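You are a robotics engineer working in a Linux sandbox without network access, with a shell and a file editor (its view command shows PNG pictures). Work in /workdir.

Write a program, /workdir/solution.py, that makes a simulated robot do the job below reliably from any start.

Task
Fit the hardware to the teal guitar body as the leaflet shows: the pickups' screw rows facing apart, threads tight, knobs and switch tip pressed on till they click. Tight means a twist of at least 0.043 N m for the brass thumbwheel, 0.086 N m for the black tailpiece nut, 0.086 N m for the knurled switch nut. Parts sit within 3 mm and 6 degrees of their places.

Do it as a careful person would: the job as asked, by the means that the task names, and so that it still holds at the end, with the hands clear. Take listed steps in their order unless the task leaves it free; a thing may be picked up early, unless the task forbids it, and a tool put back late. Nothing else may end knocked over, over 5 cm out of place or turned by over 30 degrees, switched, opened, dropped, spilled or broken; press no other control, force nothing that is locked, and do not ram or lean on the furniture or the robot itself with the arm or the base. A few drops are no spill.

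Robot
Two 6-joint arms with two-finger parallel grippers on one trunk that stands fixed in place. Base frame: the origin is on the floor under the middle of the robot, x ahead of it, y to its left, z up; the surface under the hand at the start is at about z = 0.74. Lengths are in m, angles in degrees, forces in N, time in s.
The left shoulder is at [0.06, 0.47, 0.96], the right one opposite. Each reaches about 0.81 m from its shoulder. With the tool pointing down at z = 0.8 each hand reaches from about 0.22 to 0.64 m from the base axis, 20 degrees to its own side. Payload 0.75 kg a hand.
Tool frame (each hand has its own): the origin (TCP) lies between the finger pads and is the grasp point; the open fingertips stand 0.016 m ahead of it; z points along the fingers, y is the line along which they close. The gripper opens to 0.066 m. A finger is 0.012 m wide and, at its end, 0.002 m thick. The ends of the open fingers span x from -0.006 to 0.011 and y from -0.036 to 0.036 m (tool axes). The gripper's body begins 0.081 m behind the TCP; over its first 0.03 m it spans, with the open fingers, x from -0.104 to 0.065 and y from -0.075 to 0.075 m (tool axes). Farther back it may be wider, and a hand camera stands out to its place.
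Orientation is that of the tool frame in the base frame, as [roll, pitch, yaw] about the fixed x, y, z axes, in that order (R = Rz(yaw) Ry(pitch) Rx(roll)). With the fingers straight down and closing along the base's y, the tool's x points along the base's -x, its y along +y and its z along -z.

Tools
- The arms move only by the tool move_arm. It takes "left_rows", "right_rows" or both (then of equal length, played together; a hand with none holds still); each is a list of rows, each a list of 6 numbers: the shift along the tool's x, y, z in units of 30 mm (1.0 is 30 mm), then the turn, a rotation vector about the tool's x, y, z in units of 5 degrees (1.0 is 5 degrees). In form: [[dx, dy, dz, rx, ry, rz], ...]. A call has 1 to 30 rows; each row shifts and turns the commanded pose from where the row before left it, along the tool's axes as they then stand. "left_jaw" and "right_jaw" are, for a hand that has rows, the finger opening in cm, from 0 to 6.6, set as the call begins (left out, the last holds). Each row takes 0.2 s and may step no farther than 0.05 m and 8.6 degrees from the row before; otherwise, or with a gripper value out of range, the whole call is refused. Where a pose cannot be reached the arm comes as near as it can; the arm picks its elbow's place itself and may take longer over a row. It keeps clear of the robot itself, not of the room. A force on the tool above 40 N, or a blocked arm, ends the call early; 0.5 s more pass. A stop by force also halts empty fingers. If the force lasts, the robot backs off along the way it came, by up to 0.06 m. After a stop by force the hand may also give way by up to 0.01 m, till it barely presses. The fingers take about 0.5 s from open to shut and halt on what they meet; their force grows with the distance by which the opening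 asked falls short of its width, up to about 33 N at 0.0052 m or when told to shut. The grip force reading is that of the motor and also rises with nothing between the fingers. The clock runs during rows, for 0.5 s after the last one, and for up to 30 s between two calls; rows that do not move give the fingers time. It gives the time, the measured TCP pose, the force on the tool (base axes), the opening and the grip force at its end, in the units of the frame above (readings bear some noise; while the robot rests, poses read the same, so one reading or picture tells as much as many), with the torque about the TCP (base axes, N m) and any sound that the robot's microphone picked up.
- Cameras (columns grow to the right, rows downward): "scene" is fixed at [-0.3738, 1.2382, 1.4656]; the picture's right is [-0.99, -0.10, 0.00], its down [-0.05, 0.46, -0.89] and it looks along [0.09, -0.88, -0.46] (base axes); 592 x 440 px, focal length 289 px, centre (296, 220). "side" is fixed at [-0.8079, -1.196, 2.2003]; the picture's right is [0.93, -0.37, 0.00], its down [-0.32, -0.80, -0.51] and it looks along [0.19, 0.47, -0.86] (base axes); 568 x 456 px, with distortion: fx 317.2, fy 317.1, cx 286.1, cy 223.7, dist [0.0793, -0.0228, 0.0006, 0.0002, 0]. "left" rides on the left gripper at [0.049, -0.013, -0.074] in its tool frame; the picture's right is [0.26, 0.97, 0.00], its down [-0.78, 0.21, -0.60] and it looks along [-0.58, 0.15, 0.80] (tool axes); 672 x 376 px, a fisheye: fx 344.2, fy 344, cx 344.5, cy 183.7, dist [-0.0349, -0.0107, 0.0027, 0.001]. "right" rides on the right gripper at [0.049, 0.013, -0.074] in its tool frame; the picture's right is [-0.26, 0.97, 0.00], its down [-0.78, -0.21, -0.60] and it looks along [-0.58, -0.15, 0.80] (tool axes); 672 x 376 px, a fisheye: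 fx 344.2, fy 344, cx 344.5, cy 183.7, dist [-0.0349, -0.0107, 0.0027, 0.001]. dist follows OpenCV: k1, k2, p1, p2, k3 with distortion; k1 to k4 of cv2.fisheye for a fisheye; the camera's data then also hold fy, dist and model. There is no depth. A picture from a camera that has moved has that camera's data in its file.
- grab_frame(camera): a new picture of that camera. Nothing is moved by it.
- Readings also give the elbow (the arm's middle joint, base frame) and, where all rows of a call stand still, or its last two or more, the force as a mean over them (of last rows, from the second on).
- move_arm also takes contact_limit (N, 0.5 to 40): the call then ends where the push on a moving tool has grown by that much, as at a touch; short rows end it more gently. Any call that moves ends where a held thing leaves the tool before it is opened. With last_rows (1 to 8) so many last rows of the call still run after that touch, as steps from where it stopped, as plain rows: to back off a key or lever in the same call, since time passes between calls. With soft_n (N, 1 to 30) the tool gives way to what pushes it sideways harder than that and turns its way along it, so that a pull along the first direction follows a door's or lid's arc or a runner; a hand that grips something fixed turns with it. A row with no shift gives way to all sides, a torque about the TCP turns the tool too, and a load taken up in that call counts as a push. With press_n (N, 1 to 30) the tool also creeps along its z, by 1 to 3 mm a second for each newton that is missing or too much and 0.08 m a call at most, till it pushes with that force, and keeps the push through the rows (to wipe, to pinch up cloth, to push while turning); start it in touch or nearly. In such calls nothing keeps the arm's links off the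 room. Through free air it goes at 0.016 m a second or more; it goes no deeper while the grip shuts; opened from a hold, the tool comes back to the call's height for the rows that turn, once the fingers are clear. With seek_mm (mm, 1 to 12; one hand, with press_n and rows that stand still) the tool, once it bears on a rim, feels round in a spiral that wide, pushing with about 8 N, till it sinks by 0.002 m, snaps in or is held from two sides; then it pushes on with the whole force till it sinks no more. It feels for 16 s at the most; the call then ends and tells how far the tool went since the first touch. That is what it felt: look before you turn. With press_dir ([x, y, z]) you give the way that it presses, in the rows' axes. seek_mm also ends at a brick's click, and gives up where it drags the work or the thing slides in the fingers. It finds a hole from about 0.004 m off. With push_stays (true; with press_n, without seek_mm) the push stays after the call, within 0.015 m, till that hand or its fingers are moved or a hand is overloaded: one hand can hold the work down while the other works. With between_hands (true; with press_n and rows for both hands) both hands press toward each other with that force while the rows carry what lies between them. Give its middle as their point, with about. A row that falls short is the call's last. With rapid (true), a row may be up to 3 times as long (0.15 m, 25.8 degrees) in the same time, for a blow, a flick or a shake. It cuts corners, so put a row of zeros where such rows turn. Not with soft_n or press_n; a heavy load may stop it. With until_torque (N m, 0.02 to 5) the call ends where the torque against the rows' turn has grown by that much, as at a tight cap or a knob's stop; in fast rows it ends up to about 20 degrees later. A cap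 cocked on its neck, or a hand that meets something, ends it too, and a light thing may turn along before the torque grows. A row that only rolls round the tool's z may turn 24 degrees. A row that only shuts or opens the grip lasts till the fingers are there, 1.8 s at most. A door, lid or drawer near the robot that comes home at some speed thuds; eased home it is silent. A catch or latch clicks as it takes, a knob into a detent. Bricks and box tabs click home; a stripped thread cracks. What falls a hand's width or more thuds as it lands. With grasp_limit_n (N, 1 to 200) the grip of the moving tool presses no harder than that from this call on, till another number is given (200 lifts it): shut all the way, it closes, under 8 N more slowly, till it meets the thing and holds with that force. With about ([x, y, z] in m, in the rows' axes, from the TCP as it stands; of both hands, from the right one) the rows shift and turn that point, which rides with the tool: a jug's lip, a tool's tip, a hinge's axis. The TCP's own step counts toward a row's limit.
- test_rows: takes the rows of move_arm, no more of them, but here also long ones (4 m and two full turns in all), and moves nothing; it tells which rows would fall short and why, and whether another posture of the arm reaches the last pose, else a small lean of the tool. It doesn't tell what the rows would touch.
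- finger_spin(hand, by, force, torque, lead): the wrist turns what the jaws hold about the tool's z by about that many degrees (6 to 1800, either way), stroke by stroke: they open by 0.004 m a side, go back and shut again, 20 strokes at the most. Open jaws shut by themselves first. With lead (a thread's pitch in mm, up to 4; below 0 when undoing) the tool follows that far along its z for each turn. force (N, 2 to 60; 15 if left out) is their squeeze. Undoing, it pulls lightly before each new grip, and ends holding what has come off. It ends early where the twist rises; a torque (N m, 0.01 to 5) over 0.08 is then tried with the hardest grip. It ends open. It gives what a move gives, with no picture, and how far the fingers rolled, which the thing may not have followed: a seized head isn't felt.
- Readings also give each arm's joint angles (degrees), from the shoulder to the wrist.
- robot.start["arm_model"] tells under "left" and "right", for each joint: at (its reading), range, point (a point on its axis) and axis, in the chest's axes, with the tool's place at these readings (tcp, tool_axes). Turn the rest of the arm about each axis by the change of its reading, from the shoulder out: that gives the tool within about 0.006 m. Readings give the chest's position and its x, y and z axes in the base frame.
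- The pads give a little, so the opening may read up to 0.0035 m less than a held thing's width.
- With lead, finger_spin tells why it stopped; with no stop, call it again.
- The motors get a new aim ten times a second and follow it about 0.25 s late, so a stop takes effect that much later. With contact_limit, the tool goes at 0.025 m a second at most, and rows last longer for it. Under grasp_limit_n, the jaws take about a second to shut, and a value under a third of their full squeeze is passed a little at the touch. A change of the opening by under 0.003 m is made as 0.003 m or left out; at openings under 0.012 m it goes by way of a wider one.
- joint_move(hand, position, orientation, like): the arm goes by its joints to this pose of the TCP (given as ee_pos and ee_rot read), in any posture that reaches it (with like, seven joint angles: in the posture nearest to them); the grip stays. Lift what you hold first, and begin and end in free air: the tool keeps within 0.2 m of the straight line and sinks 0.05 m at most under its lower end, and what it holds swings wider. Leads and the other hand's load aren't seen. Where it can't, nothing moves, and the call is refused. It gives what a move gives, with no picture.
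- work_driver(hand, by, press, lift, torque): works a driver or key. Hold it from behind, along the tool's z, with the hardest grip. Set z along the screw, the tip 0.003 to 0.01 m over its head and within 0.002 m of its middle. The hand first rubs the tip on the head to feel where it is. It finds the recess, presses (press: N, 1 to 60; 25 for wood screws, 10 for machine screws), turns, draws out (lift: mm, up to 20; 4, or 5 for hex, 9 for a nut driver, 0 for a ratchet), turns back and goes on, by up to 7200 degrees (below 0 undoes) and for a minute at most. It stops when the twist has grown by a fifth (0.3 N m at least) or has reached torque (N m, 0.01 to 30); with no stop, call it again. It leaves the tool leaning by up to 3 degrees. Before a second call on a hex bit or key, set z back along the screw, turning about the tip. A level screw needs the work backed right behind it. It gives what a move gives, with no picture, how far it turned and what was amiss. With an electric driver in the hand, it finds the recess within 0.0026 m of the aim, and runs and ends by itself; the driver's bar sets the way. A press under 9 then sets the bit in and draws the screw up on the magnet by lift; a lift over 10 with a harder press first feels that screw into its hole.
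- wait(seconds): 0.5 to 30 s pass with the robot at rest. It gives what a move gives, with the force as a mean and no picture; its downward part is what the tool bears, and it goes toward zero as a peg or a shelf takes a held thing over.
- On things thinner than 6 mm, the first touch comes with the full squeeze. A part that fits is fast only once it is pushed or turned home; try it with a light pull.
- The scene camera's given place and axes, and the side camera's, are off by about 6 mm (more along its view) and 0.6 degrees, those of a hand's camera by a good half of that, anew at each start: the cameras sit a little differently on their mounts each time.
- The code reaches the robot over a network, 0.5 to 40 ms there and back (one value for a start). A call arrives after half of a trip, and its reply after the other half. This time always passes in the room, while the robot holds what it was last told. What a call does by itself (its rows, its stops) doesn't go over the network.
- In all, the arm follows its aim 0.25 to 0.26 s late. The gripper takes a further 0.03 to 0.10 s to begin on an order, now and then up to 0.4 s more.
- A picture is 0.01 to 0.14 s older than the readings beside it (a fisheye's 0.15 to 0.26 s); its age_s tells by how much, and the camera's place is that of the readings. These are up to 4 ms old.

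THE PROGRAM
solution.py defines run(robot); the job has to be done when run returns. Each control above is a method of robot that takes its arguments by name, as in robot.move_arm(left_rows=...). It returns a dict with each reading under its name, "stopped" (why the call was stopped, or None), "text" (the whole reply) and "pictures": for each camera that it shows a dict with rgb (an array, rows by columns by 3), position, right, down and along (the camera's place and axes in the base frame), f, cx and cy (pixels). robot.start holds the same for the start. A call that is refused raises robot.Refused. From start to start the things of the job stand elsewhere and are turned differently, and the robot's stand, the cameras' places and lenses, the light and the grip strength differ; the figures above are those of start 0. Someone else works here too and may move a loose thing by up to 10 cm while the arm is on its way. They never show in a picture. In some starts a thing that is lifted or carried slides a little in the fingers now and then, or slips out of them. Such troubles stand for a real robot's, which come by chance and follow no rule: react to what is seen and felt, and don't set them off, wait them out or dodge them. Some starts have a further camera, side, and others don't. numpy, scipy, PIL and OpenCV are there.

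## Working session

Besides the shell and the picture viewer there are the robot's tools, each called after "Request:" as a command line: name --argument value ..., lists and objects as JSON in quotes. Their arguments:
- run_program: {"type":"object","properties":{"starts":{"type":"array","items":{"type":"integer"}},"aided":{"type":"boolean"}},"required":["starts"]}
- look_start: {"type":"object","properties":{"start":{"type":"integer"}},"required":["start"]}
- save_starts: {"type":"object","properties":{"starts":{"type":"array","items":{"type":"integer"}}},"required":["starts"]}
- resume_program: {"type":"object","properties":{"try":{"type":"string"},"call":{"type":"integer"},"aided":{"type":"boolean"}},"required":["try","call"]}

Start 0 reads:
t: 0.0
left_ee_pos: [0.3463, 0.0728, 0.9677]
left_ee_rot: [179.3, -0.5, 179.9]
left_contact_force: [-0.9, 0.4, 0.0]
left_moment: [-0.04, -0.05, 0.01]
left_finger_gap: 0.066
left_finger_force: 0.1
left_joint angles: [54.2, 28.2, 0.0, 67.3, 0.0, 85.4, 54.1]
left_elbow: [0.1729, 0.312, 1.1961]
right_ee_pos: [0.3546, -0.2212, 0.9982]
right_ee_rot: [-179.6, -0.5, -179.9]
right_contact_force: [-0.4, -0.9, -0.6]
right_moment: [-0.04, 0.03, -0.03]
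right_finger_gap: 0.066
right_finger_force: 0.1
right_joint angles: [40.2, 6.4, 0.0, 93.9, 0.1, 80.4, 40.0]
right_elbow: [0.131, -0.4099, 1.251]
chest position: [-0.0, -0.0001, 0.96]
chest axes: [[1.0, 0.0, 0.0], [0.0, 1.0, 0.0], [0.0, 0.0, 1.0]]
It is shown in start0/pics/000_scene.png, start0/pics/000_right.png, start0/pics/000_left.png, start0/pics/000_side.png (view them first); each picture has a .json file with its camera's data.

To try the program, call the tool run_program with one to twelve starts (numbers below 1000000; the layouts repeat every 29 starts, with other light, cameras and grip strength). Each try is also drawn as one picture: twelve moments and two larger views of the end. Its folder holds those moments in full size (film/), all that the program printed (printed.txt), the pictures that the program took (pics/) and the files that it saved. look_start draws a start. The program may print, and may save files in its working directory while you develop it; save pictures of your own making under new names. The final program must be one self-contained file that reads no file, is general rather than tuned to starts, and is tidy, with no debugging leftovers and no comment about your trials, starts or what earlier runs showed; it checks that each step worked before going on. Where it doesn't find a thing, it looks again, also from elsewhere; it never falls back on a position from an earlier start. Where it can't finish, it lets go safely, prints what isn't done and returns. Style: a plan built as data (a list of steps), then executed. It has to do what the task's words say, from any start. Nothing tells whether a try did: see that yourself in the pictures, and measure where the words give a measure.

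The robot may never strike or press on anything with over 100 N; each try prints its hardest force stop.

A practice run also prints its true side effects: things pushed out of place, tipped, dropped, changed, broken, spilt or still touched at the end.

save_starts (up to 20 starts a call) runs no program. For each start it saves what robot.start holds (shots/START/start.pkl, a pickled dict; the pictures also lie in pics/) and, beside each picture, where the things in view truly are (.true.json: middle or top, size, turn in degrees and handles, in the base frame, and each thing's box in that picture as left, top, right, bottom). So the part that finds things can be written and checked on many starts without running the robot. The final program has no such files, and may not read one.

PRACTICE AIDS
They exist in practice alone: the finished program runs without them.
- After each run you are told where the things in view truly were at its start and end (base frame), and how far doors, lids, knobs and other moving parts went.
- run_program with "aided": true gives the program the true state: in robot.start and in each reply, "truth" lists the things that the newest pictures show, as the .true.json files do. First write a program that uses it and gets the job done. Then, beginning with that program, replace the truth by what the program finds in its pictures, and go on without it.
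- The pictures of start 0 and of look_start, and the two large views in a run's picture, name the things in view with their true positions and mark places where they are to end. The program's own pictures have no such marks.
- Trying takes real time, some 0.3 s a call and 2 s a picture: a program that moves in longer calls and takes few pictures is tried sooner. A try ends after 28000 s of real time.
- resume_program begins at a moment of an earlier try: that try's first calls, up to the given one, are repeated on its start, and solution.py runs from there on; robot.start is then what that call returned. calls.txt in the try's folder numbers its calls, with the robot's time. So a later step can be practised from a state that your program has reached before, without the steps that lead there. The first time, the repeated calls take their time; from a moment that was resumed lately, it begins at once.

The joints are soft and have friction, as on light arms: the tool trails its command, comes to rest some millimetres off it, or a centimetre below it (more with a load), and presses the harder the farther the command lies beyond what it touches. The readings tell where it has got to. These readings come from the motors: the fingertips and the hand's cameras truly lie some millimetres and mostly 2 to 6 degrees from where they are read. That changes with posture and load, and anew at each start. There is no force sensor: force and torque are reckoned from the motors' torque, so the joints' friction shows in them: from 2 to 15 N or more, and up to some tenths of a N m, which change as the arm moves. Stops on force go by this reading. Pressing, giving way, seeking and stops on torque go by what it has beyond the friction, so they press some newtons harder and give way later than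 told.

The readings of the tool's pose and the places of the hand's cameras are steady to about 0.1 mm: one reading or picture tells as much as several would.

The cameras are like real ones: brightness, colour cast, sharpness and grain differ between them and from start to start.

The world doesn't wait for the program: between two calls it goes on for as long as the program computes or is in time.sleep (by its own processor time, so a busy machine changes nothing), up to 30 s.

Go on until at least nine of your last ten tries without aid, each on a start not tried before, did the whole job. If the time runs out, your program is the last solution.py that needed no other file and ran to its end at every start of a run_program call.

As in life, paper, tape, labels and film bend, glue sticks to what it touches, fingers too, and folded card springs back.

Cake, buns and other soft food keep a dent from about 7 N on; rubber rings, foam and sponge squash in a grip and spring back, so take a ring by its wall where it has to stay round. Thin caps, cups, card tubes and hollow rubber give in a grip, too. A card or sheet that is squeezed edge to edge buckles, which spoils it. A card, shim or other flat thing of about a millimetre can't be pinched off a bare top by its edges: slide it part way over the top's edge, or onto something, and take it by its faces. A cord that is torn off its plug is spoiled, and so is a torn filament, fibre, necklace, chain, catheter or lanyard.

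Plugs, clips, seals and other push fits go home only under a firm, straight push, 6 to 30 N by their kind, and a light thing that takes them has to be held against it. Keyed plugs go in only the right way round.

```bash
cd /workdir; ls -laR . | head -60; for f in start0/pics/*.json; do echo $f; cat $f; echo; done; nproc; free -g; python3 -V
```

```text
.:
total 16
drwxr-xr-x  4 agent agent 4096 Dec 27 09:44 .
drwxr-xr-x 22 root  root  4096 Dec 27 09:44 ..
drwxr-xr-x  2 agent agent 4096 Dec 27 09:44 pics
drwxr-xr-x  3 agent agent 4096 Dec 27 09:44 start0

./pics:
total 8
drwxr-xr-x 2 agent agent 4096 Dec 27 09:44 .
drwxr-xr-x 4 agent agent 4096 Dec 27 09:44 ..

./start0:
total 12
drwxr-xr-x 3 agent agent 4096 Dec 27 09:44 .
drwxr-xr-x 4 agent agent 4096 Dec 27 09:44 ..
drwxr-xr-x 2 agent agent 4096 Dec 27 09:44 pics

./start0/pics:
total 1556
drwxr-xr-x 2 agent agent   4096 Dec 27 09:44 .
drwxr-xr-x 3 agent agent   4096 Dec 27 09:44 ..
-rw-r--r-- 1 agent agent    273 Jan  1  1970 000_left.json
-rw-r--r-- 1 agent agent 338354 Jan  1  1970 000_left.png
-rw-r--r-- 1 agent agent    277 Jan  1  1970 000_right.json
-rw-r--r-- 1 agent agent 355656 Jan  1  1970 000_right.png
-rw-r--r-- 1 agent agent    200 Jan  1  1970 000_scene.json
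-rw-r--r-- 1 agent agent 452193 Jan  1  1970 000_scene.png
-rw-r--r-- 1 agent agent    275 Jan  1  1970 000_side.json
-rw-r--r-- 1 agent agent 416959 Jan  1  1970 000_side.png
start0/pics/000_left.json
{"position": [0.2977, 0.0592, 1.0414], "right": [-0.2551, 0.9668, 0.0147], "down": [0.7804, 0.197, 0.5934], "along": [0.5708, 0.1629, -0.8048], "f": 344.2, "cx": 344.5, "cy": 183.7, "fy": 344.0, "dist": [-0.0349, -0.0107, 0.0027, 0.001], "model": "fisheye", "age_s": 0.192}
start0/pics/000_right.json
{"position": [0.3069, -0.2082, 1.0724], "right": [0.2535, 0.9674, -0.0083], "down": [0.7813, -0.1997, 0.5913], "along": [0.5703, -0.1564, -0.8064], "f": 344.2, "cx": 344.5, "cy": 183.7, "fy": 344.0, "dist": [-0.0349, -0.0107, 0.0027, 0.001], "model": "fisheye", "age_s": 0.248}
start0/pics/000_scene.json
{"position": [-0.3738, 1.2382, 1.4656], "right": [-0.9949, -0.1006, 0.0], "down": [-0.0466, 0.4607, -0.8863], "along": [0.0892, -0.8818, -0.4631], "f": 288.9, "cx": 296.0, "cy": 220.0, "age_s": 0.034}
start0/pics/000_side.json
{"position": [-0.8079, -1.196, 2.2003], "right": [0.9272, -0.3745, 0.0], "down": [-0.323, -0.7998, -0.506], "along": [0.1895, 0.4691, -0.8626], "f": 317.2, "cx": 286.1, "cy": 223.7, "fy": 317.1, "dist": [0.0793, -0.0228, 0.0006, 0.0002, 0], "model": "radial", "age_s": 0.042}
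2
               total        used        free      shared  buff/cache   available
Mem:               3           0           3           0           0           3
Swap:              0           0           0
Python 3.13.15
```

View /workdir/start0/pics/000_scene.png

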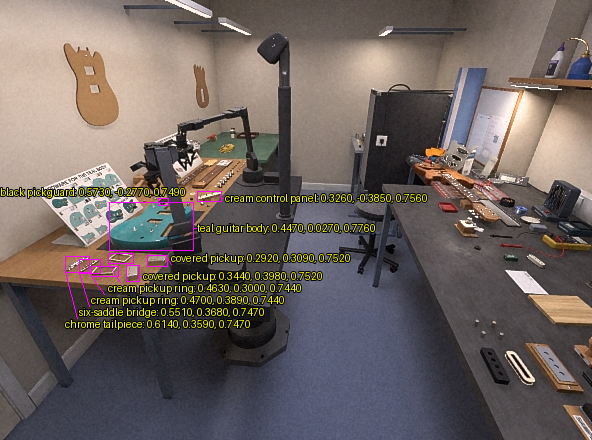

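View /workdir/start0/pics/000_right.png

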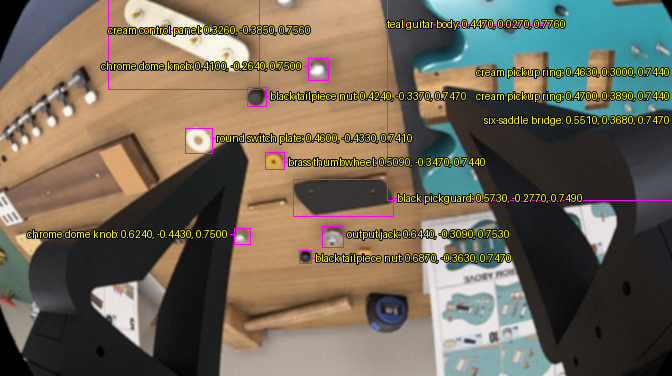

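View /workdir/start0/pics/000_left.png

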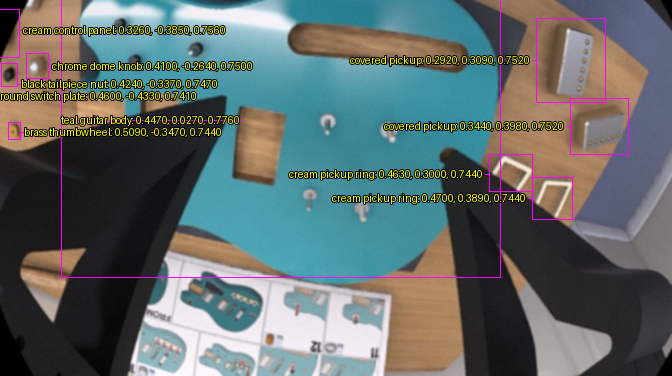

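View /workdir/start0/pics/000_side.png

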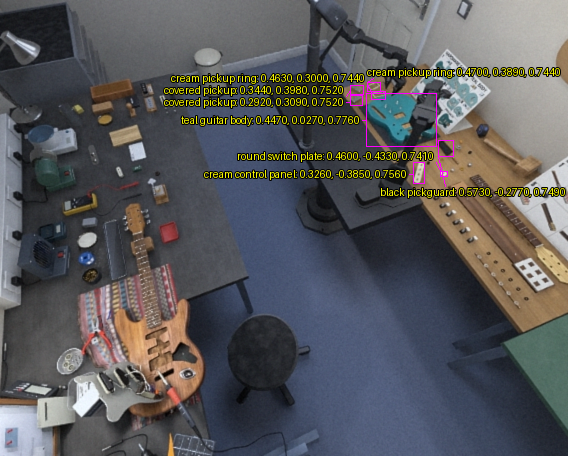

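Request:
save_starts --starts '[0,1,2,3,4,5,6,7,8,9,10,11,12,13,14,15,16,17,18,19]'

```text
shots/0: start.pkl, pics/000_scene.true.json, pics/000_right.true.json, pics/000_left.true.json, pics/000_side.true.json
shots/1: start.pkl, pics/000_scene.true.json, pics/000_right.true.json, pics/000_left.true.json, pics/000_side.true.json
shots/2: start.pkl, pics/000_scene.true.json, pics/000_right.true.json, pics/000_left.true.json, pics/000_side.true.json
shots/3: start.pkl, pics/000_scene.true.json, pics/000_right.true.json, pics/000_left.true.json, pics/000_side.true.json
shots/4: start.pkl, pics/000_scene.true.json, pics/000_right.true.json, pics/000_left.true.json, pics/000_side.true.json
shots/5: start.pkl, pics/000_scene.true.json, pics/000_right.true.json, pics/000_left.true.json, pics/000_side.true.json
shots/6: start.pkl, pics/000_scene.true.json, pics/000_right.true.json, pics/000_left.true.json, pics/000_side.true.json
shots/7: start.pkl, pics/000_scene.true.json, pics/000_right.true.json, pics/000_left.true.json, pics/000_side.true.json
shots/8: start.pkl, pics/000_scene.true.json, pics/000_right.true.json, pics/000_left.true.json, pics/000_side.true.json
shots/9: start.pkl, pics/000_scene.true.json, pics/000_right.true.json, pics/000_left.true.json, pics/000_side.true.json
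shots/10: start.pkl, pics/000_scene.true.json, pics/000_right.true.json, pics/000_left.true.json, pics/000_side.true.json
shots/11: start.pkl, pics/000_scene.true.json, pics/000_right.true.json, pics/000_left.true.json, pics/000_side.true.json
shots/12: start.pkl, pics/000_scene.true.json, pics/000_right.true.json, pics/000_left.true.json, pics/000_side.true.json
shots/13: start.pkl, pics/000_scene.true.json, pics/000_right.true.json, pics/000_left.true.json, pics/000_side.true.json
shots/14: start.pkl, pics/000_scene.true.json, pics/000_right.true.json, pics/000_left.true.json, pics/000_side.true.json
shots/15: start.pkl, pics/000_scene.true.json, pics/000_right.true.json, pics/000_left.true.json, pics/000_side.true.json
shots/16: start.pkl, pics/000_scene.true.json, pics/000_right.true.json, pics/000_left.true.json, pics/000_side.true.json
shots/17: start.pkl, pics/000_scene.true.json, pics/000_right.true.json, pics/000_left.true.json, pics/000_side.true.json
shots/18: start.pkl, pics/000_scene.true.json, pics/000_right.true.json, pics/000_left.true.json, pics/000_side.true.json
shots/19: start.pkl, pics/000_scene.true.json, pics/000_right.true.json, pics/000_left.true.json, pics/000_side.true.json
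```

Request:
look_start --start 1

```text
t: 0.0
left_ee_pos: [0.3499, 0.0508, 0.9926]
left_ee_rot: [179.3, -0.5, -180.0]
left_contact_force: [0.3, 0.3, 0.0]
left_moment: [-0.01, -0.03, 0.02]
left_finger_gap: 0.0661
left_finger_force: 0.1
left_joint angles: [55.3, 32.9, 0.0, 54.6, 0.1, 93.3, 55.2]
left_elbow: [0.1808, 0.295, 1.1791]
right_ee_pos: [0.3068, -0.1762, 1.0641]
right_ee_rot: [-179.7, -0.6, -179.8]
right_contact_force: [0.9, 0.3, -0.1]
right_moment: [-0.02, 0.02, 0.01]
right_finger_gap: 0.0661
right_finger_force: 0.1
right_joint angles: [49.8, 5.1, 0.0, 83.0, 0.3, 92.6, 49.7]
right_elbow: [0.1159, -0.4041, 1.2539]
chest position: [0.0, -0.0001, 0.9601]
chest axes: [[1.0, 0.0004, 0.0], [-0.0004, 1.0, 0.0], [0.0, 0.0, 1.0]]
pictures: runs/002_start1/pics/000_scene.png, runs/002_start1/pics/000_right.png, runs/002_start1/pics/000_left.png, runs/002_start1/pics/000_side.png
```

```bash
cd /workdir; for f in shots/0/pics/*.true.json; do echo $f; cat $f; echo; done; python3 -c "
import pickle
d=pickle.load(open('shots/0/start.pkl','rb'))
for k,v in d.items():
    if k=='pictures':
        for c,p in v.items(): print(c,{a:(b if a!='rgb' else b.shape) for a,b in p.items()})
    else: print(k,':',v)
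"; pip list 2>/dev/null; which gcc g++ cc
```

```text
shots/0/pics/000_left.true.json
{"time_s": 0.0, "things": [{"name": "teal guitar body", "centre": [0.447, 0.027, 0.776], "size": [0.415, 0.322, 0.066], "yaw": -90.0, "tilt": 0, "foot_top_z": [0.743, 0.809], "box": [61, -40, 500, 277]}, {"name": "covered pickup", "centre": [0.292, 0.309, 0.752], "size": [0.038, 0.07, 0.024], "yaw": 105.0, "tilt": 0, "foot_top_z": [0.74, 0.764], "box": [536, 18, 605, 102]}, {"name": "cream pickup ring", "centre": [0.463, 0.3, 0.744], "size": [0.049, 0.081, 0.008], "yaw": -97.0, "tilt": 0, "foot_top_z": [0.74, 0.748], "box": [489, 154, 532, 191]}, {"name": "covered pickup", "centre": [0.344, 0.398, 0.752], "size": [0.038, 0.07, 0.024], "yaw": 30.0, "tilt": 0, "foot_top_z": [0.74, 0.764], "box": [570, 98, 628, 154]}, {"name": "cream pickup ring", "centre": [0.47, 0.389, 0.744], "size": [0.049, 0.081, 0.008], "yaw": -80.0, "tilt": 0, "foot_top_z": [0.74, 0.748], "box": [532, 177, 572, 219]}, {"name": "six-saddle bridge", "centre": [0.551, 0.368, 0.747], "size": [0.014, 0.088, 0.014], "yaw": -11.0, "tilt": 0, "foot_top_z": [0.74, 0.754]}, {"name": "chrome tailpiece", "centre": [0.614, 0.359, 0.747], "size": [0.019, 0.101, 0.014], "yaw": 169.0, "tilt": 0, "foot_top_z": [0.74, 0.754]}, {"name": "cream control panel", "centre": [0.326, -0.385, 0.756], "size": [0.158, 0.034, 0.032], "yaw": 45.0, "tilt": 0, "foot_top_z": [0.74, 0.772], "box": [-9, 9, 19, 57]}, {"name": "output jack", "centre": [0.644, -0.309, 0.753], "size": [0.03, 0.03, 0.026], "yaw": -110.0, "tilt": 0, "foot_top_z": [0.74, 0.766]}, {"name": "round switch plate", "centre": [0.46, -0.433, 0.741], "size": [0.034, 0.034, 0.002], "yaw": -93.0, "tilt": 0, "foot_top_z": [0.74, 0.742], "box": [-19, 81, -8, 107]}, {"name": "black pickguard",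 "centre": [0.573, -0.277, 0.749], "size": [0.118, 0.055, 0.003], "yaw": -90.0, "tilt": 0, "foot_top_z": [0.748, 0.751]}, {"name": "black tailpiece nut", "centre": [0.424, -0.337, 0.747], "size": [0.018, 0.018, 0.014], "yaw": -110.0, "tilt": 0, "foot_top_z": [0.74, 0.753], "box": [1, 63, 17, 86]}, {"name": "brass thumbwheel", "centre": [0.509, -0.347, 0.744], "size": [0.021, 0.021, 0.008], "yaw": -87.0, "tilt": 0, "foot_top_z": [0.74, 0.748], "box": [8, 122, 20, 139]}, {"name": "black tailpiece nut", "centre": [0.687, -0.363, 0.747], "size": [0.018, 0.018, 0.014], "yaw": 33.0, "tilt": 0, "foot_top_z": [0.74, 0.753]}, {"name": "chrome dome knob", "centre": [0.41, -0.264, 0.75], "size": [0.019, 0.019, 0.019], "yaw": 108.0, "tilt": 0, "foot_top_z": [0.74, 0.759], "box": [26, 53, 48, 78]}, {"name": "chrome dome knob", "centre": [0.624, -0.443, 0.75], "size": [0.019, 0.019, 0.019], "yaw": -29.0, "tilt": 0, "foot_top_z": [0.74, 0.759]}]}
shots/0/pics/000_right.true.json
{"time_s": 0.0, "things": [{"name": "teal guitar body", "centre": [0.447, 0.027, 0.776], "size": [0.415, 0.322, 0.066], "yaw": -90.0, "tilt": 0, "foot_top_z": [0.743, 0.809], "box": [387, -146, 714, 200]}, {"name": "covered pickup", "centre": [0.292, 0.309, 0.752], "size": [0.038, 0.07, 0.024], "yaw": 105.0, "tilt": 0, "foot_top_z": [0.74, 0.764]}, {"name": "cream pickup ring", "centre": [0.463, 0.3, 0.744], "size": [0.049, 0.081, 0.008], "yaw": -97.0, "tilt": 0, "foot_top_z": [0.74, 0.748], "box": [674, 37, 708, 106]}, {"name": "covered pickup", "centre": [0.344, 0.398, 0.752], "size": [0.038, 0.07, 0.024], "yaw": 30.0, "tilt": 0, "foot_top_z": [0.74, 0.764]}, {"name": "cream pickup ring", "centre": [0.47, 0.389, 0.744], "size": [0.049, 0.081, 0.008], "yaw": -80.0, "tilt": 0, "foot_top_z": [0.74, 0.748], "box":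 [704, 91, 707, 102]}, {"name": "six-saddle bridge", "centre": [0.551, 0.368, 0.747], "size": [0.014, 0.088, 0.014], "yaw": -11.0, "tilt": 0, "foot_top_z": [0.74, 0.754], "box": [688, 110, 711, 129]}, {"name": "chrome tailpiece", "centre": [0.614, 0.359, 0.747], "size": [0.019, 0.101, 0.014], "yaw": 169.0, "tilt": 0, "foot_top_z": [0.74, 0.754]}, {"name": "cream control panel", "centre": [0.326, -0.385, 0.756], "size": [0.158, 0.034, 0.032], "yaw": 45.0, "tilt": 0, "foot_top_z": [0.74, 0.772], "box": [108, -28, 259, 89]}, {"name": "output jack", "centre": [0.644, -0.309, 0.753], "size": [0.03, 0.03, 0.026], "yaw": -110.0, "tilt": 0, "foot_top_z": [0.74, 0.766], "box": [322, 226, 343, 247]}, {"name": "round switch plate", "centre": [0.46, -0.433, 0.741], "size": [0.034, 0.034, 0.002], "yaw": -93.0, "tilt": 0, "foot_top_z": [0.74, 0.742], "box": [185, 128, 212, 153]}, {"name": "black pickguard", "centre": [0.573, -0.277, 0.749], "size": [0.118, 0.055, 0.003], "yaw": -90.0, "tilt": 0, "foot_top_z": [0.748, 0.751], "box": [293, 179, 393, 216]}, {"name": "black tailpiece nut", "centre": [0.424, -0.337, 0.747], "size": [0.018, 0.018, 0.014], "yaw": -110.0, "tilt": 0, "foot_top_z": [0.74, 0.753], "box": [247, 87, 266, 106]}, {"name": "brass thumbwheel", "centre": [0.509, -0.347, 0.744], "size": [0.021, 0.021, 0.008], "yaw": -87.0, "tilt": 0, "foot_top_z": [0.74, 0.748], "box": [265, 152, 284, 169]}, {"name": "black tailpiece nut", "centre": [0.687, -0.363, 0.747], "size": [0.018, 0.018, 0.014], "yaw": 33.0, "tilt": 0, "foot_top_z": [0.74, 0.753], "box": [299, 250, 311, 263]}, {"name": "chrome dome knob", "centre": [0.41, -0.264, 0.75], "size": [0.019, 0.019, 0.019], "yaw": 108.0, "tilt": 0, "foot_top_z": [0.74, 0.759], "box": [308, 58, 328, 80]}, {"name": "chrome dome knob", "centre":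 [0.624, -0.443, 0.75], "size": [0.019, 0.019, 0.019], "yaw": -29.0, "tilt": 0, "foot_top_z": [0.74, 0.759], "box": [234, 228, 250, 244]}]}
shots/0/pics/000_scene.true.json
{"time_s": 0.0, "things": [{"name": "teal guitar body", "centre": [0.447, 0.027, 0.776], "size": [0.415, 0.322, 0.066], "yaw": -90.0, "tilt": 0, "foot_top_z": [0.743, 0.809], "box": [109, 202, 193, 250]}, {"name": "covered pickup", "centre": [0.292, 0.309, 0.752], "size": [0.038, 0.07, 0.024], "yaw": 105.0, "tilt": 0, "foot_top_z": [0.74, 0.764], "box": [147, 255, 167, 266]}, {"name": "cream pickup ring", "centre": [0.463, 0.3, 0.744], "size": [0.049, 0.081, 0.008], "yaw": -97.0, "tilt": 0, "foot_top_z": [0.74, 0.748], "box": [108, 253, 133, 263]}, {"name": "covered pickup", "centre": [0.344, 0.398, 0.752], "size": [0.038, 0.07, 0.024], "yaw": 30.0, "tilt": 0, "foot_top_z": [0.74, 0.764], "box": [126, 265, 139, 281]}, {"name": "cream pickup ring", "centre": [0.47, 0.389, 0.744], "size": [0.049, 0.081, 0.008], "yaw": -80.0, "tilt": 0, "foot_top_z": [0.74, 0.748], "box": [91, 266, 118, 276]}, {"name": "six-saddle bridge", "centre": [0.551, 0.368, 0.747], "size": [0.014, 0.088, 0.014], "yaw": -11.0, "tilt": 0, "foot_top_z": [0.74, 0.754], "box": [79, 259, 100, 273]}, {"name": "chrome tailpiece", "centre": [0.614, 0.359, 0.747], "size": [0.019, 0.101, 0.014], "yaw": 169.0, "tilt": 0, "foot_top_z": [0.74, 0.754], "box": [65, 256, 89, 272]}, {"name": "cream control panel", "centre": [0.326, -0.385, 0.756], "size": [0.158, 0.034, 0.032], "yaw": 45.0, "tilt": 0, "foot_top_z": [0.74, 0.772], "box": [197, 191, 221, 201]}, {"name": "output jack", "centre": [0.644, -0.309, 0.753], "size": [0.03, 0.03, 0.026], "yaw": -110.0, "tilt": 0, "foot_top_z": [0.74, 0.766]}, {"name": "round switch plate", "centre": [0.46, -0.433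, 0.741], "size": [0.034, 0.034, 0.002], "yaw": -93.0, "tilt": 0, "foot_top_z": [0.74, 0.742]}, {"name": "black pickguard", "centre": [0.573, -0.277, 0.749], "size": [0.118, 0.055, 0.003], "yaw": -90.0, "tilt": 0, "foot_top_z": [0.748, 0.751], "box": [158, 198, 168, 205]}, {"name": "black tailpiece nut", "centre": [0.424, -0.337, 0.747], "size": [0.018, 0.018, 0.014], "yaw": -110.0, "tilt": 0, "foot_top_z": [0.74, 0.753]}, {"name": "brass thumbwheel", "centre": [0.509, -0.347, 0.744], "size": [0.021, 0.021, 0.008], "yaw": -87.0, "tilt": 0, "foot_top_z": [0.74, 0.748]}, {"name": "black tailpiece nut", "centre": [0.687, -0.363, 0.747], "size": [0.018, 0.018, 0.014], "yaw": 33.0, "tilt": 0, "foot_top_z": [0.74, 0.753]}, {"name": "chrome dome knob", "centre": [0.41, -0.264, 0.75], "size": [0.019, 0.019, 0.019], "yaw": 108.0, "tilt": 0, "foot_top_z": [0.74, 0.759]}, {"name": "chrome dome knob", "centre": [0.624, -0.443, 0.75], "size": [0.019, 0.019, 0.019], "yaw": -29.0, "tilt": 0, "foot_top_z": [0.74, 0.759]}]}
shots/0/pics/000_side.true.json
{"time_s": 0.0, "things": [{"name": "teal guitar body", "centre": [0.447, 0.027, 0.776], "size": [0.415, 0.322, 0.066], "yaw": -90.0, "tilt": 0, "foot_top_z": [0.743, 0.809], "box": [366, 93, 436, 146]}, {"name": "covered pickup", "centre": [0.292, 0.309, 0.752], "size": [0.038, 0.07, 0.024], "yaw": 105.0, "tilt": 0, "foot_top_z": [0.74, 0.764], "box": [350, 95, 362, 105]}, {"name": "cream pickup ring", "centre": [0.463, 0.3, 0.744], "size": [0.049, 0.081, 0.008], "yaw": -97.0, "tilt": 0, "foot_top_z": [0.74, 0.748], "box": [371, 91, 385, 99]}, {"name": "covered pickup", "centre": [0.344, 0.398, 0.752], "size": [0.038, 0.07, 0.024], "yaw": 30.0, "tilt": 0, "foot_top_z": [0.74, 0.764], "box": [350, 85, 363, 94]}, {"name": "cream pickup ring",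 "centre": [0.47, 0.389, 0.744], "size": [0.049, 0.081, 0.008], "yaw": -80.0, "tilt": 0, "foot_top_z": [0.74, 0.748], "box": [367, 82, 380, 91]}, {"name": "six-saddle bridge", "centre": [0.551, 0.368, 0.747], "size": [0.014, 0.088, 0.014], "yaw": -11.0, "tilt": 0, "foot_top_z": [0.74, 0.754]}, {"name": "chrome tailpiece", "centre": [0.614, 0.359, 0.747], "size": [0.019, 0.101, 0.014], "yaw": 169.0, "tilt": 0, "foot_top_z": [0.74, 0.754]}, {"name": "cream control panel", "centre": [0.326, -0.385, 0.756], "size": [0.158, 0.034, 0.032], "yaw": 45.0, "tilt": 0, "foot_top_z": [0.74, 0.772], "box": [413, 162, 424, 183]}, {"name": "output jack", "centre": [0.644, -0.309, 0.753], "size": [0.03, 0.03, 0.026], "yaw": -110.0, "tilt": 0, "foot_top_z": [0.74, 0.766]}, {"name": "round switch plate", "centre": [0.46, -0.433, 0.741], "size": [0.034, 0.034, 0.002], "yaw": -93.0, "tilt": 0, "foot_top_z": [0.74, 0.742], "box": [440, 171, 447, 176]}, {"name": "black pickguard", "centre": [0.573, -0.277, 0.749], "size": [0.118, 0.055, 0.003], "yaw": -90.0, "tilt": 0, "foot_top_z": [0.748, 0.751], "box": [438, 140, 453, 156]}, {"name": "black tailpiece nut", "centre": [0.424, -0.337, 0.747], "size": [0.018, 0.018, 0.014], "yaw": -110.0, "tilt": 0, "foot_top_z": [0.74, 0.753]}, {"name": "brass thumbwheel", "centre": [0.509, -0.347, 0.744], "size": [0.021, 0.021, 0.008], "yaw": -87.0, "tilt": 0, "foot_top_z": [0.74, 0.748]}, {"name": "black tailpiece nut", "centre": [0.687, -0.363, 0.747], "size": [0.018, 0.018, 0.014], "yaw": 33.0, "tilt": 0, "foot_top_z": [0.74, 0.753]}, {"name": "chrome dome knob", "centre": [0.41, -0.264, 0.75], "size": [0.019, 0.019, 0.019], "yaw": 108.0, "tilt": 0, "foot_top_z": [0.74, 0.759]}, {"name": "chrome dome knob", "centre": [0.624, -0.443, 0.75], "size": [0.019,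 0.019, 0.019], "yaw": -29.0, "tilt": 0, "foot_top_z": [0.74, 0.759]}]}
stopped : None
text : t: 0.0
left_ee_pos: [0.3463, 0.0728, 0.9677]
left_ee_rot: [179.3, -0.5, 179.9]
left_contact_force: [-0.9, 0.4, 0.0]
left_moment: [-0.04, -0.05, 0.01]
left_finger_gap: 0.066
left_finger_force: 0.1
left_joint angles: [54.2, 28.2, 0.0, 67.3, 0.0, 85.4, 54.1]
left_elbow: [0.1729, 0.312, 1.1961]
right_ee_pos: [0.3546, -0.2212, 0.9982]
right_ee_rot: [-179.6, -0.5, -179.9]
right_contact_force: [-0.4, -0.9, -0.6]
right_moment: [-0.04, 0.03, -0.03]
right_finger_gap: 0.066
right_finger_force: 0.1
right_joint angles: [40.2, 6.4, 0.0, 93.9, 0.1, 80.4, 40.0]
right_elbow: [0.131, -0.4099, 1.251]
chest position: [-0.0, -0.0001, 0.96]
chest axes: [[1.0, 0.0, 0.0], [0.0, 1.0, 0.0], [0.0, 0.0, 1.0]]
t : 0.0
left_ee_pos : [0.3463, 0.0728, 0.9677]
left_ee_rot : [179.3, -0.5, 179.9]
left_contact_force : [-0.9, 0.4, 0.0]
left_moment : [-0.04, -0.05, 0.01]
left_finger_gap : 0.066
left_finger_force : 0.1
left_joint angles : [54.2, 28.2, 0.0, 67.3, 0.0, 85.4, 54.1]
left_elbow : [0.1729, 0.312, 1.1961]
right_ee_pos : [0.3546, -0.2212, 0.9982]
right_ee_rot : [-179.6, -0.5, -179.9]
right_contact_force : [-0.4, -0.9, -0.6]
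right_moment : [-0.04, 0.03, -0.03]
right_finger_gap : 0.066
right_finger_force : 0.1
right_joint angles : [40.2, 6.4, 0.0, 93.9, 0.1, 80.4, 40.0]
right_elbow : [0.131, -0.4099, 1.251]
chest position : [-0.0, -0.0001, 0.96]
chest axes : [[1.0, 0.0, 0.0], [0.0, 1.0, 0.0], [0.0, 0.0, 1.0]]
scene {'position': array([-0.3738,  1.2382,  1.4656]), 'right': array([-0.9949, -0.1006,  0.    ]), 'down': array([-0.0466,  0.4607, -0.8863]), 'along': array([ 0.0892, -0.8818, -0.4631]), 'f': 288.9, 'cx': 296.0, 'cy': 220.0, 'age_s': 0.034, 'rgb': (440, 592, 3)}
right {'position': array([ 0.3069, -0.2082,  1.0724]), 'right': array([ 0.2535,  0.9674, -0.0083]), 'down': array([ 0.7813, -0.1997,  0.5913]), 'along': array([ 0.5703, -0.1564, -0.8064]), 'f': 344.2, 'cx': 344.5, 'cy': 183.7, 'fy': 344.0, 'dist': array([-0.0349, -0.0107,  0.0027,  0.001 ]), 'model': 'fisheye', 'age_s': 0.248, 'rgb': (376, 672, 3)}
left {'position': array([0.2977, 0.0592, 1.0414]), 'right': array([-0.2551,  0.9668,  0.0147]), 'down': array([0.7804, 0.197 , 0.5934]), 'along': array([ 0.5708,  0.1629, -0.8048]), 'f': 344.2, 'cx': 344.5, 'cy': 183.7, 'fy': 344.0, 'dist': array([-0.0349, -0.0107,  0.0027,  0.001 ]), 'model': 'fisheye', 'age_s': 0.192, 'rgb': (376, 672, 3)}
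side {'position': array([-0.8079, -1.196 ,  2.2003]), 'right': array([ 0.9272, -0.3745,  0.    ]), 'down': array([-0.323 , -0.7998, -0.506 ]), 'along': array([ 0.1895,  0.4691, -0.8626]), 'f': 317.2, 'cx': 286.1, 'cy': 223.7, 'fy': 317.1, 'dist': array([ 0.0793, -0.0228,  0.0006,  0.0002,  0.    ]), 'model': 'radial', 'age_s': 0.042, 'rgb': (456, 568, 3)}
arm_model : {'left': {'at': [54.25, 28.17, 0.0, 67.34, -0.02, 85.37, 54.1], 'range': [[-175.0, 175.0], [-104.0, 70.0], [0.0, 0.0], [2.0, 178.0], [-175.0, 175.0], [-105.0, 126.0], [-175.0, 175.0]], 'point': [[0.06, 0.47, -0.048], [0.06, 0.47, 0.0], [0.06, 0.47, 0.0], [0.1734, 0.3125, 0.2364], [0.2897, 0.1509, 0.2172], [0.3479, 0.0701, 0.2076], [0.347, 0.0715, 0.1028]], 'axis': [[0.0, 0.0, -1.0], [0.8115, 0.5843, 0.0], [0.0, 0.0, 0.0], [0.8115, 0.5843, 0.0], [-0.5816, 0.8078, 0.096], [0.8115, 0.5843, 0.0004], [0.0086, -0.0126, 0.9999]], 'slides': [False, False, False, False, False, False, False], 'tcp': [0.3463, 0.0727, 0.0078], 'tool_axes': [[-1.0, 0.0017, 0.0079], [0.0018, 0.9999, 0.0126], [-0.0078, 0.0126, -0.9999]]}, 'right': {'at': [40.17, 6.4, 0.0, 93.86, 0.05, 80.42, 40.02], 'range': [[-175.0, 175.0], [-104.0, 70.0], [0.0, 0.0], [2.0, 178.0], [-175.0, 175.0], [-105.0, 126.0], [-175.0, 175.0]], 'point': [[0.06, -0.47, -0.0481], [0.06, -0.47, 0.0], [0.06, -0.47, 0.0], [0.1308, -0.4102, 0.2915], [0.2812, -0.2833, 0.2559], [0.3564, -0.2198, 0.238], [0.3554, -0.2206, 0.1333]], 'axis': [[0.0, 0.0, 1.0], [-0.645, 0.7642, 0.0], [0.0, 0.0, 0.0], [-0.645, 0.7642, 0.0], [0.752, 0.6347, -0.1781], [-0.6449, 0.7643, 0.0009], [-0.0097, -0.007, -0.9999]], 'slides': [False, False, False, False, False, False, False], 'tcp': [0.3545, -0.2213, 0.0383], 'tool_axes': [[-1.0, -0.0016, 0.0089], [-0.0017, 1.0, -0.007], [-0.0089, -0.007, -0.9999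]]}}which: no gcc in (/usr/local/sbin:/usr/local/bin:/usr/sbin:/usr/bin:/sbin:/bin)
which: no g++ in (/usr/local/sbin:/usr/local/bin:/usr/sbin:/usr/bin:/sbin:/bin)
which: no cc in (/usr/local/sbin:/usr/local/bin:/usr/sbin:/usr/bin:/sbin:/bin)
```

View /workdir/runs/002_start1/pics/000_right.png

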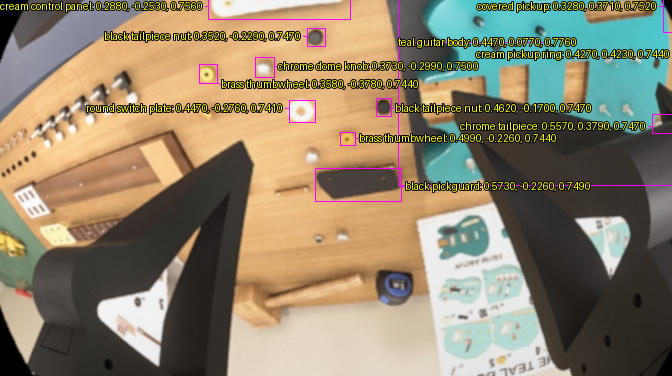

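View /workdir/runs/002_start1/pics/000_left.png

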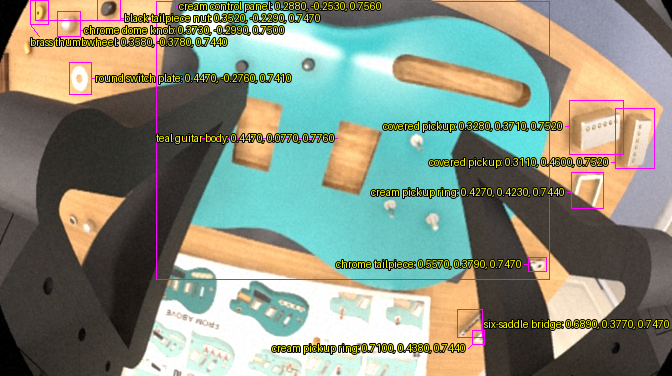

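Request:
save_starts --starts '[20,21,22,23,24,25,26,27,28,29,30,31]'

```text
shots/20: start.pkl, pics/000_scene.true.json, pics/000_right.true.json, pics/000_left.true.json, pics/000_side.true.json
shots/21: start.pkl, pics/000_scene.true.json, pics/000_right.true.json, pics/000_left.true.json, pics/000_side.true.json
shots/22: start.pkl, pics/000_scene.true.json, pics/000_right.true.json, pics/000_left.true.json, pics/000_side.true.json
shots/23: start.pkl, pics/000_scene.true.json, pics/000_right.true.json, pics/000_left.true.json, pics/000_side.true.json
shots/24: start.pkl, pics/000_scene.true.json, pics/000_right.true.json, pics/000_left.true.json, pics/000_side.true.json
shots/25: start.pkl, pics/000_scene.true.json, pics/000_right.true.json, pics/000_left.true.json, pics/000_side.true.json
shots/26: start.pkl, pics/000_scene.true.json, pics/000_right.true.json, pics/000_left.true.json, pics/000_side.true.json
shots/27: start.pkl, pics/000_scene.true.json, pics/000_right.true.json, pics/000_left.true.json, pics/000_side.true.json
shots/28: start.pkl, pics/000_scene.true.json, pics/000_right.true.json, pics/000_left.true.json, pics/000_side.true.json
shots/29: start.pkl, pics/000_scene.true.json, pics/000_right.true.json, pics/000_left.true.json, pics/000_side.true.json
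shots/30: start.pkl, pics/000_scene.true.json, pics/000_right.true.json, pics/000_left.true.json, pics/000_side.true.json
shots/31: start.pkl, pics/000_scene.true.json, pics/000_right.true.json, pics/000_left.true.json, pics/000_side.true.json
```

```bash
cd /workdir; mkdir -p dev; cat > dev/geo.py <<'EOF'
import numpy as np, cv2, json, pickle
from scipy.spatial.transform import Rotation as Rot
def ray(p,uv):
    uv=np.asarray(uv,float)
    x=(uv[...,0]-p['cx'])/p['f']; y=(uv[...,1]-p['cy'])/p.get('fy',p['f'])
    if p.get('model')=='fisheye':
        k=p['dist']; td=np.hypot(x,y)+1e-12; t=td.copy()
        for _ in range(8):
            t2=t*t
            t=t-(t*(1+t2*(k[0]+t2*(k[1]+t2*(k[2]+t2*k[3]))))-td)/(1+t2*(3*k[0]+t2*(5*k[1]+t2*(7*k[2]+t2*9*k[3]))))
        s=np.sin(t)/td; d=np.stack([x*s,y*s,np.cos(t)],-1)
    else:
        if p.get('model')=='radial':
            u=cv2.undistortPoints(np.stack([x,y],-1).reshape(-1,1,2),np.eye(3),np.array(p['dist'],float)).reshape(uv.shape); x,y=u[...,0],u[...,1]
        d=np.stack([x,y,np.ones_like(x)],-1); d/=np.linalg.norm(d,axis=-1,keepdims=True)
    return d@np.array([p['right'],p['down'],p['along']])
def tri(obs):
    A=np.zeros((3,3));b=np.zeros(3)
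    for p,uv in obs:
        d=ray(p,uv); M=np.eye(3)-np.outer(d,d); A+=M; b+=M@np.array(p['position'])
    return np.linalg.solve(A,b)
EOF
python3 -c "
import pickle,cv2,numpy as np
d=pickle.load(open('shots/0/start.pkl','rb'))
P=d['pictures']
a=cv2.resize(P['scene']['rgb'][130:300,20:260],None,fx=4,fy=4,interpolation=cv2.INTER_CUBIC)
b=cv2.resize(P['side']['rgb'][30:200,320:560],None,fx=4,fy=4,interpolation=cv2.INTER_CUBIC)
cv2.imwrite('pics/a.png',np.vstack([a,b])[...,::-1])
cv2.imwrite('pics/b.png',np.vstack([cv2.resize(P[k]['rgb'],None,fx=2,fy=2,interpolation=cv2.INTER_CUBIC) for k in ['left','right']])[...,::-1])
"
```

```text
(no output)
```

View /workdir/pics/a.png

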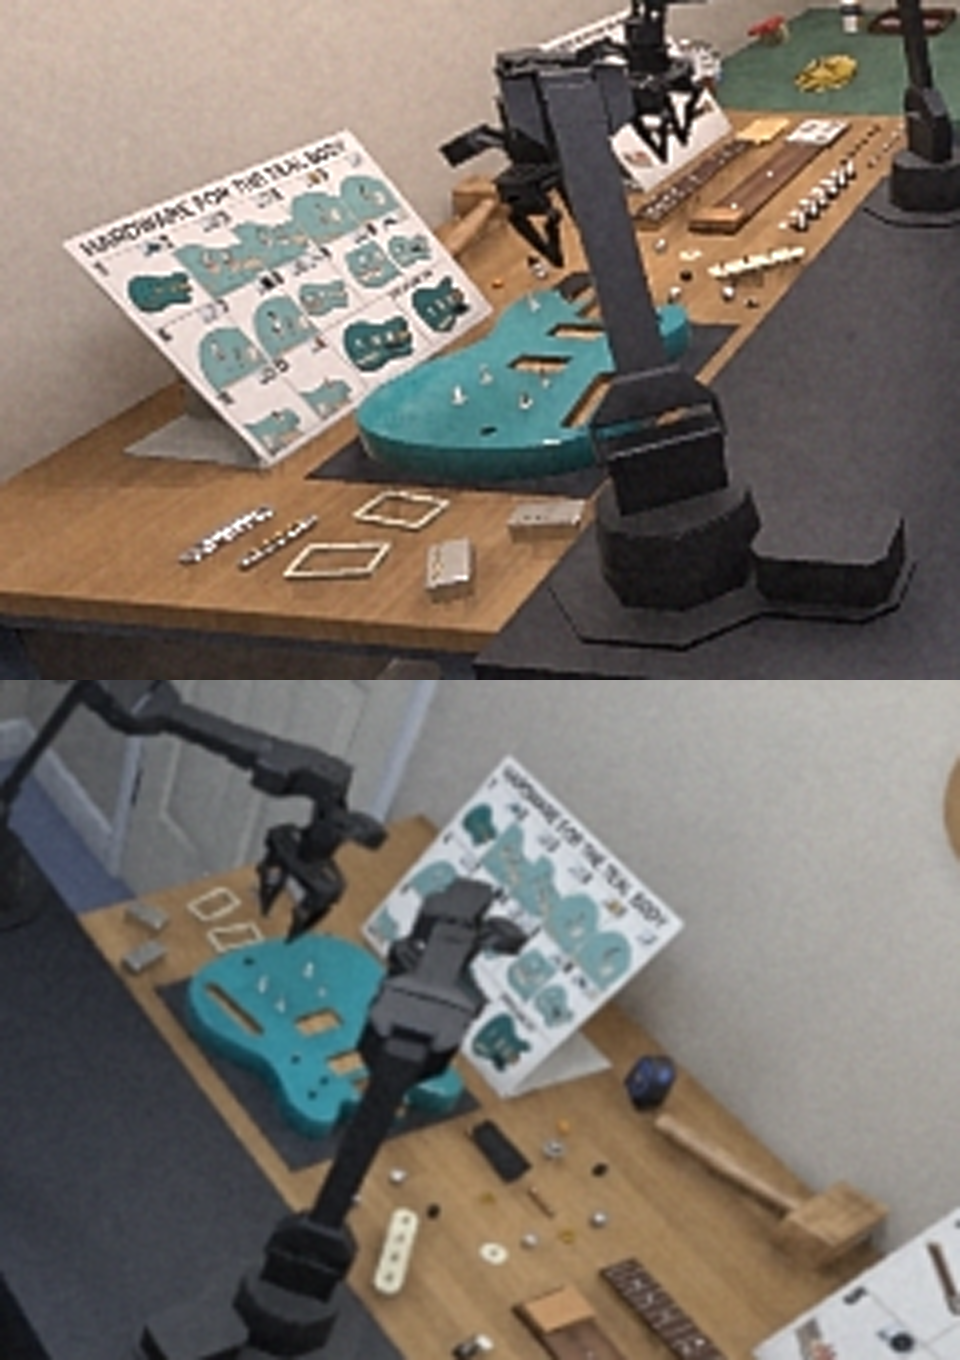

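View /workdir/pics/b.png

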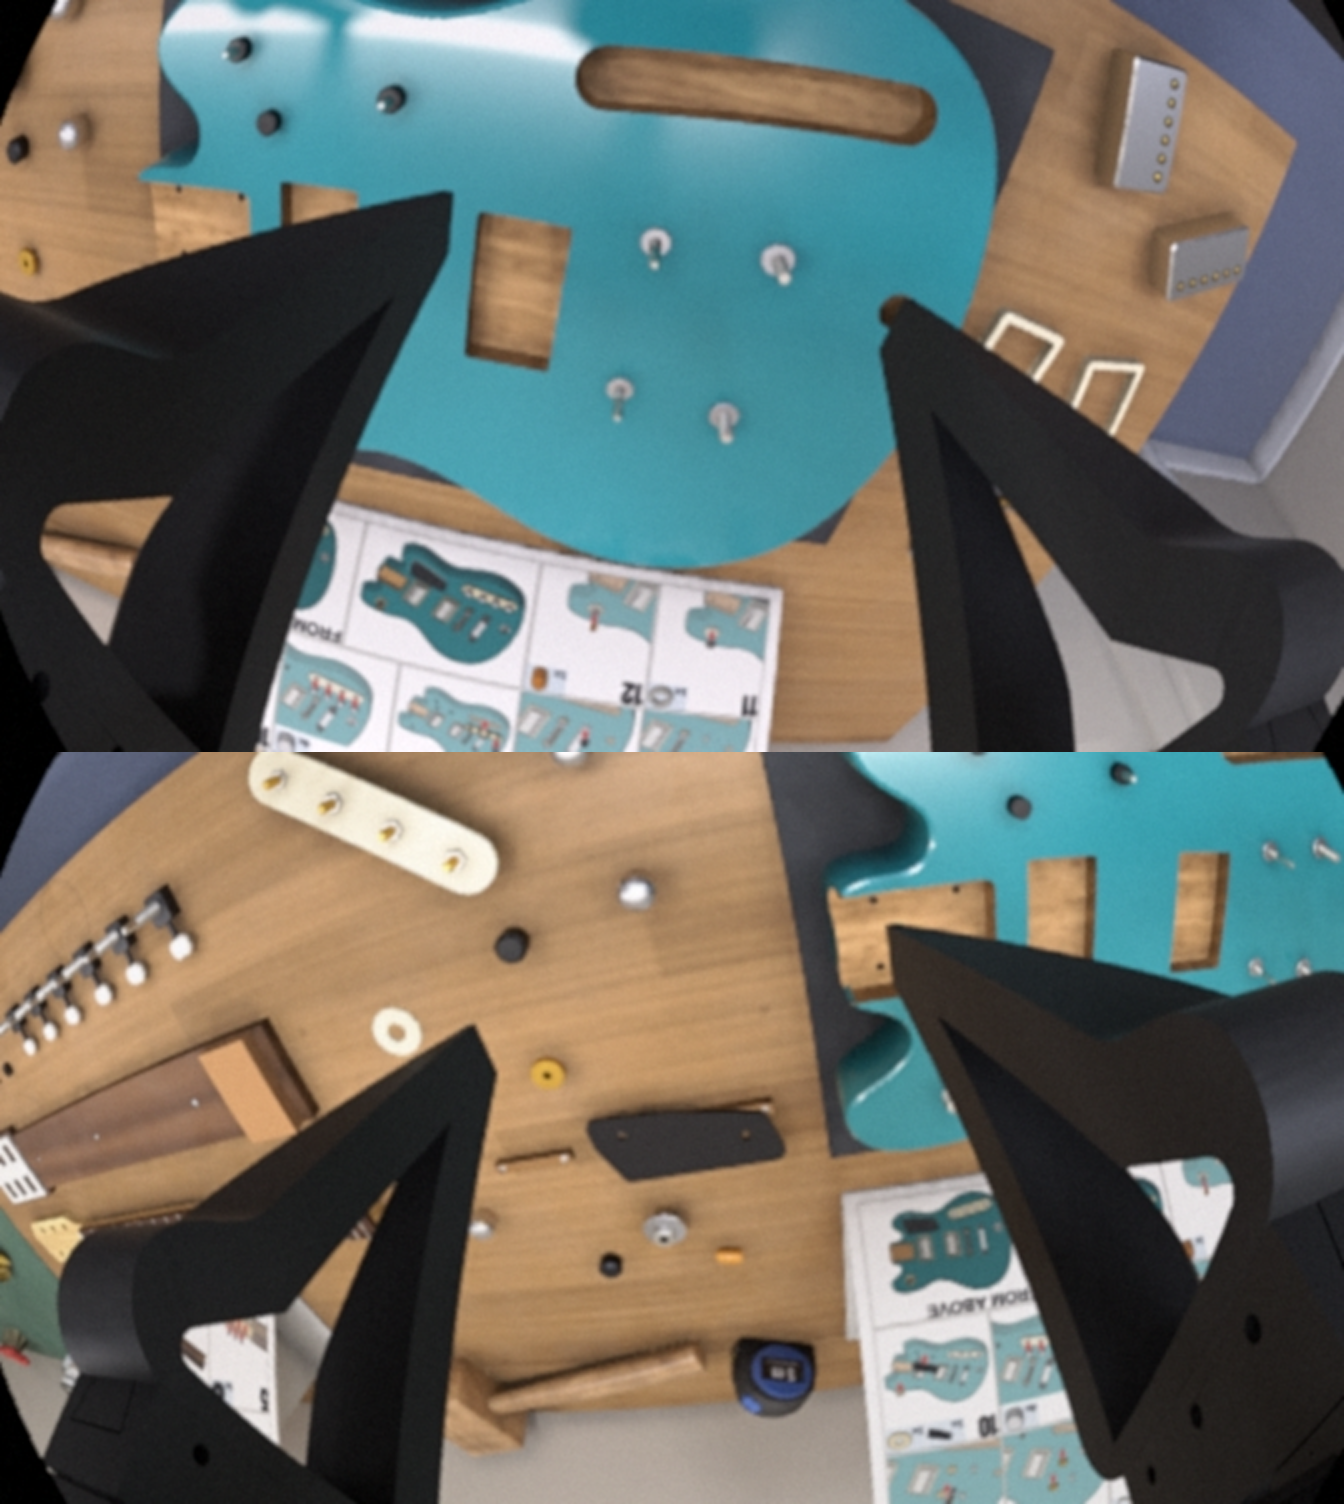

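```bash
cd /workdir; python3 -c "
import sys;sys.path.insert(0,'dev')
from geo import *
P=pickle.load(open('shots/0/start.pkl','rb'))['pictures']
for a,b in [((36.25,190.75),(446.75, 49.25)),((106.75,162.5),(491, 90.5)),((87.5,245.75),(410.5, 93.75)),((143,208),(445.75,134.25))]:
    print(tri([(P['scene'],a),(P['side'],b)]).round(3))
"
cat > solution.py <<'EOF'
import numpy as np, cv2, pickle
from scipy.spatial.transform import Rotation as Rot
def Rm(e): return Rot.from_euler('xyz',e,degrees=True).as_matrix()
class Arm:
    def __init__(s,robot,h):
        s.r=robot;s.h=h;s.last=robot.start
        s.p=np.array(s.last[h+'_ee_pos']);s.R=Rm(s.last[h+'_ee_rot'])
    def go(s,p,R,jaw=None,step=0.03,**kw):
        p=np.array(p,float)
        rv=Rot.from_matrix(s.R.T@R).as_rotvec()
        n=int(max(1,np.ceil(np.linalg.norm(p-s.p)/step),np.ceil(np.degrees(np.linalg.norm(rv))/7)))
        rows=[];Rc=s.R.copy();d=(p-s.p)/n
        for i in range(n):
            rows.append(list(Rc.T@d/0.03)+list(np.degrees(rv/n)/5));Rc=Rc@Rot.from_rotvec(rv/n).as_matrix()
        rows=[[float(x) for x in r] for r in rows]
        for i in range(0,n,30):
            a={s.h+'_rows':rows[i:i+30]}
            if jaw is not None:a[s.h+'_jaw']=jaw
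            s.last=s.r.move_arm(**a,**kw)
        mp=np.array(s.last[s.h+'_ee_pos']);mR=Rm(s.last[s.h+'_ee_rot'])
        print('go',p.round(4),'err',((mp-p)*1000).round(1),np.degrees(Rot.from_matrix(mR@R.T).as_rotvec()).round(1),s.last['stopped'],list(s.last['pictures']),s.last[s.h+'_joint angles'],s.last[s.h+'_contact_force'])
        s.p=mp;s.R=mR
        return s.last
def run(robot):
    L=Arm(robot,'left')
    D=Rm([180,0,180])
    def lean(a,yaw=0): return Rot.from_euler('z',yaw,degrees=True).as_matrix()@Rot.from_euler('y',-a,degrees=True).as_matrix()@D
    r=L.go([0.42,0.05,1.05],lean(10,-15),jaw=6.6)
    print(r['text']); print({k:v for k,v in r.items() if k not in('text','pictures')})
    for p in [[0.5,0.05,1.03],[0.66,0.16,1.0],[0.66,0.06,1.0],[0.66,-0.05,1.0],[0.61,-0.05,0.94],[0.61,0.06,0.94],[0.61,0.16,0.94],[0.56,0.16,0.88],[0.56,0.06,0.88],[0.56,-0.05,0.88]]:
        L.go(p,lean(15,-15))
        robot.wait(seconds=0.5)
        g=robot.grab_frame(camera='left')
    print(g['text']); print(g.keys())
EOF
```

```text
[0.821 0.225 1.014]
[ 0.807 -0.189  1.016]
[0.68  0.228 0.75 ]
[ 0.663 -0.183  0.751]
```

```bash
cd /workdir; python3 - <<'EOF'
s=open('solution.py').read()
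i=s.index("    for p in [[0.5,0.05")
s=s[:i]+'''    for j,z in enumerate([0.955,0.88,0.81]):
        for y in [0.18,0.10,0.02,-0.06,-0.14][::1 if j%2==0 else -1]:
            x=0.67+(z-0.75)*0.547
            L.go([x-0.07,y,z+0.035],lean(25 if j<2 else 20,-15))
            g=robot.grab_frame(camera='left')
    print(g['text']); print(g.keys())
    L.go([0.42,0.05,1.0],D)
'''
open('solution.py','w').write(s)
EOF
```

```text
(no output)
```

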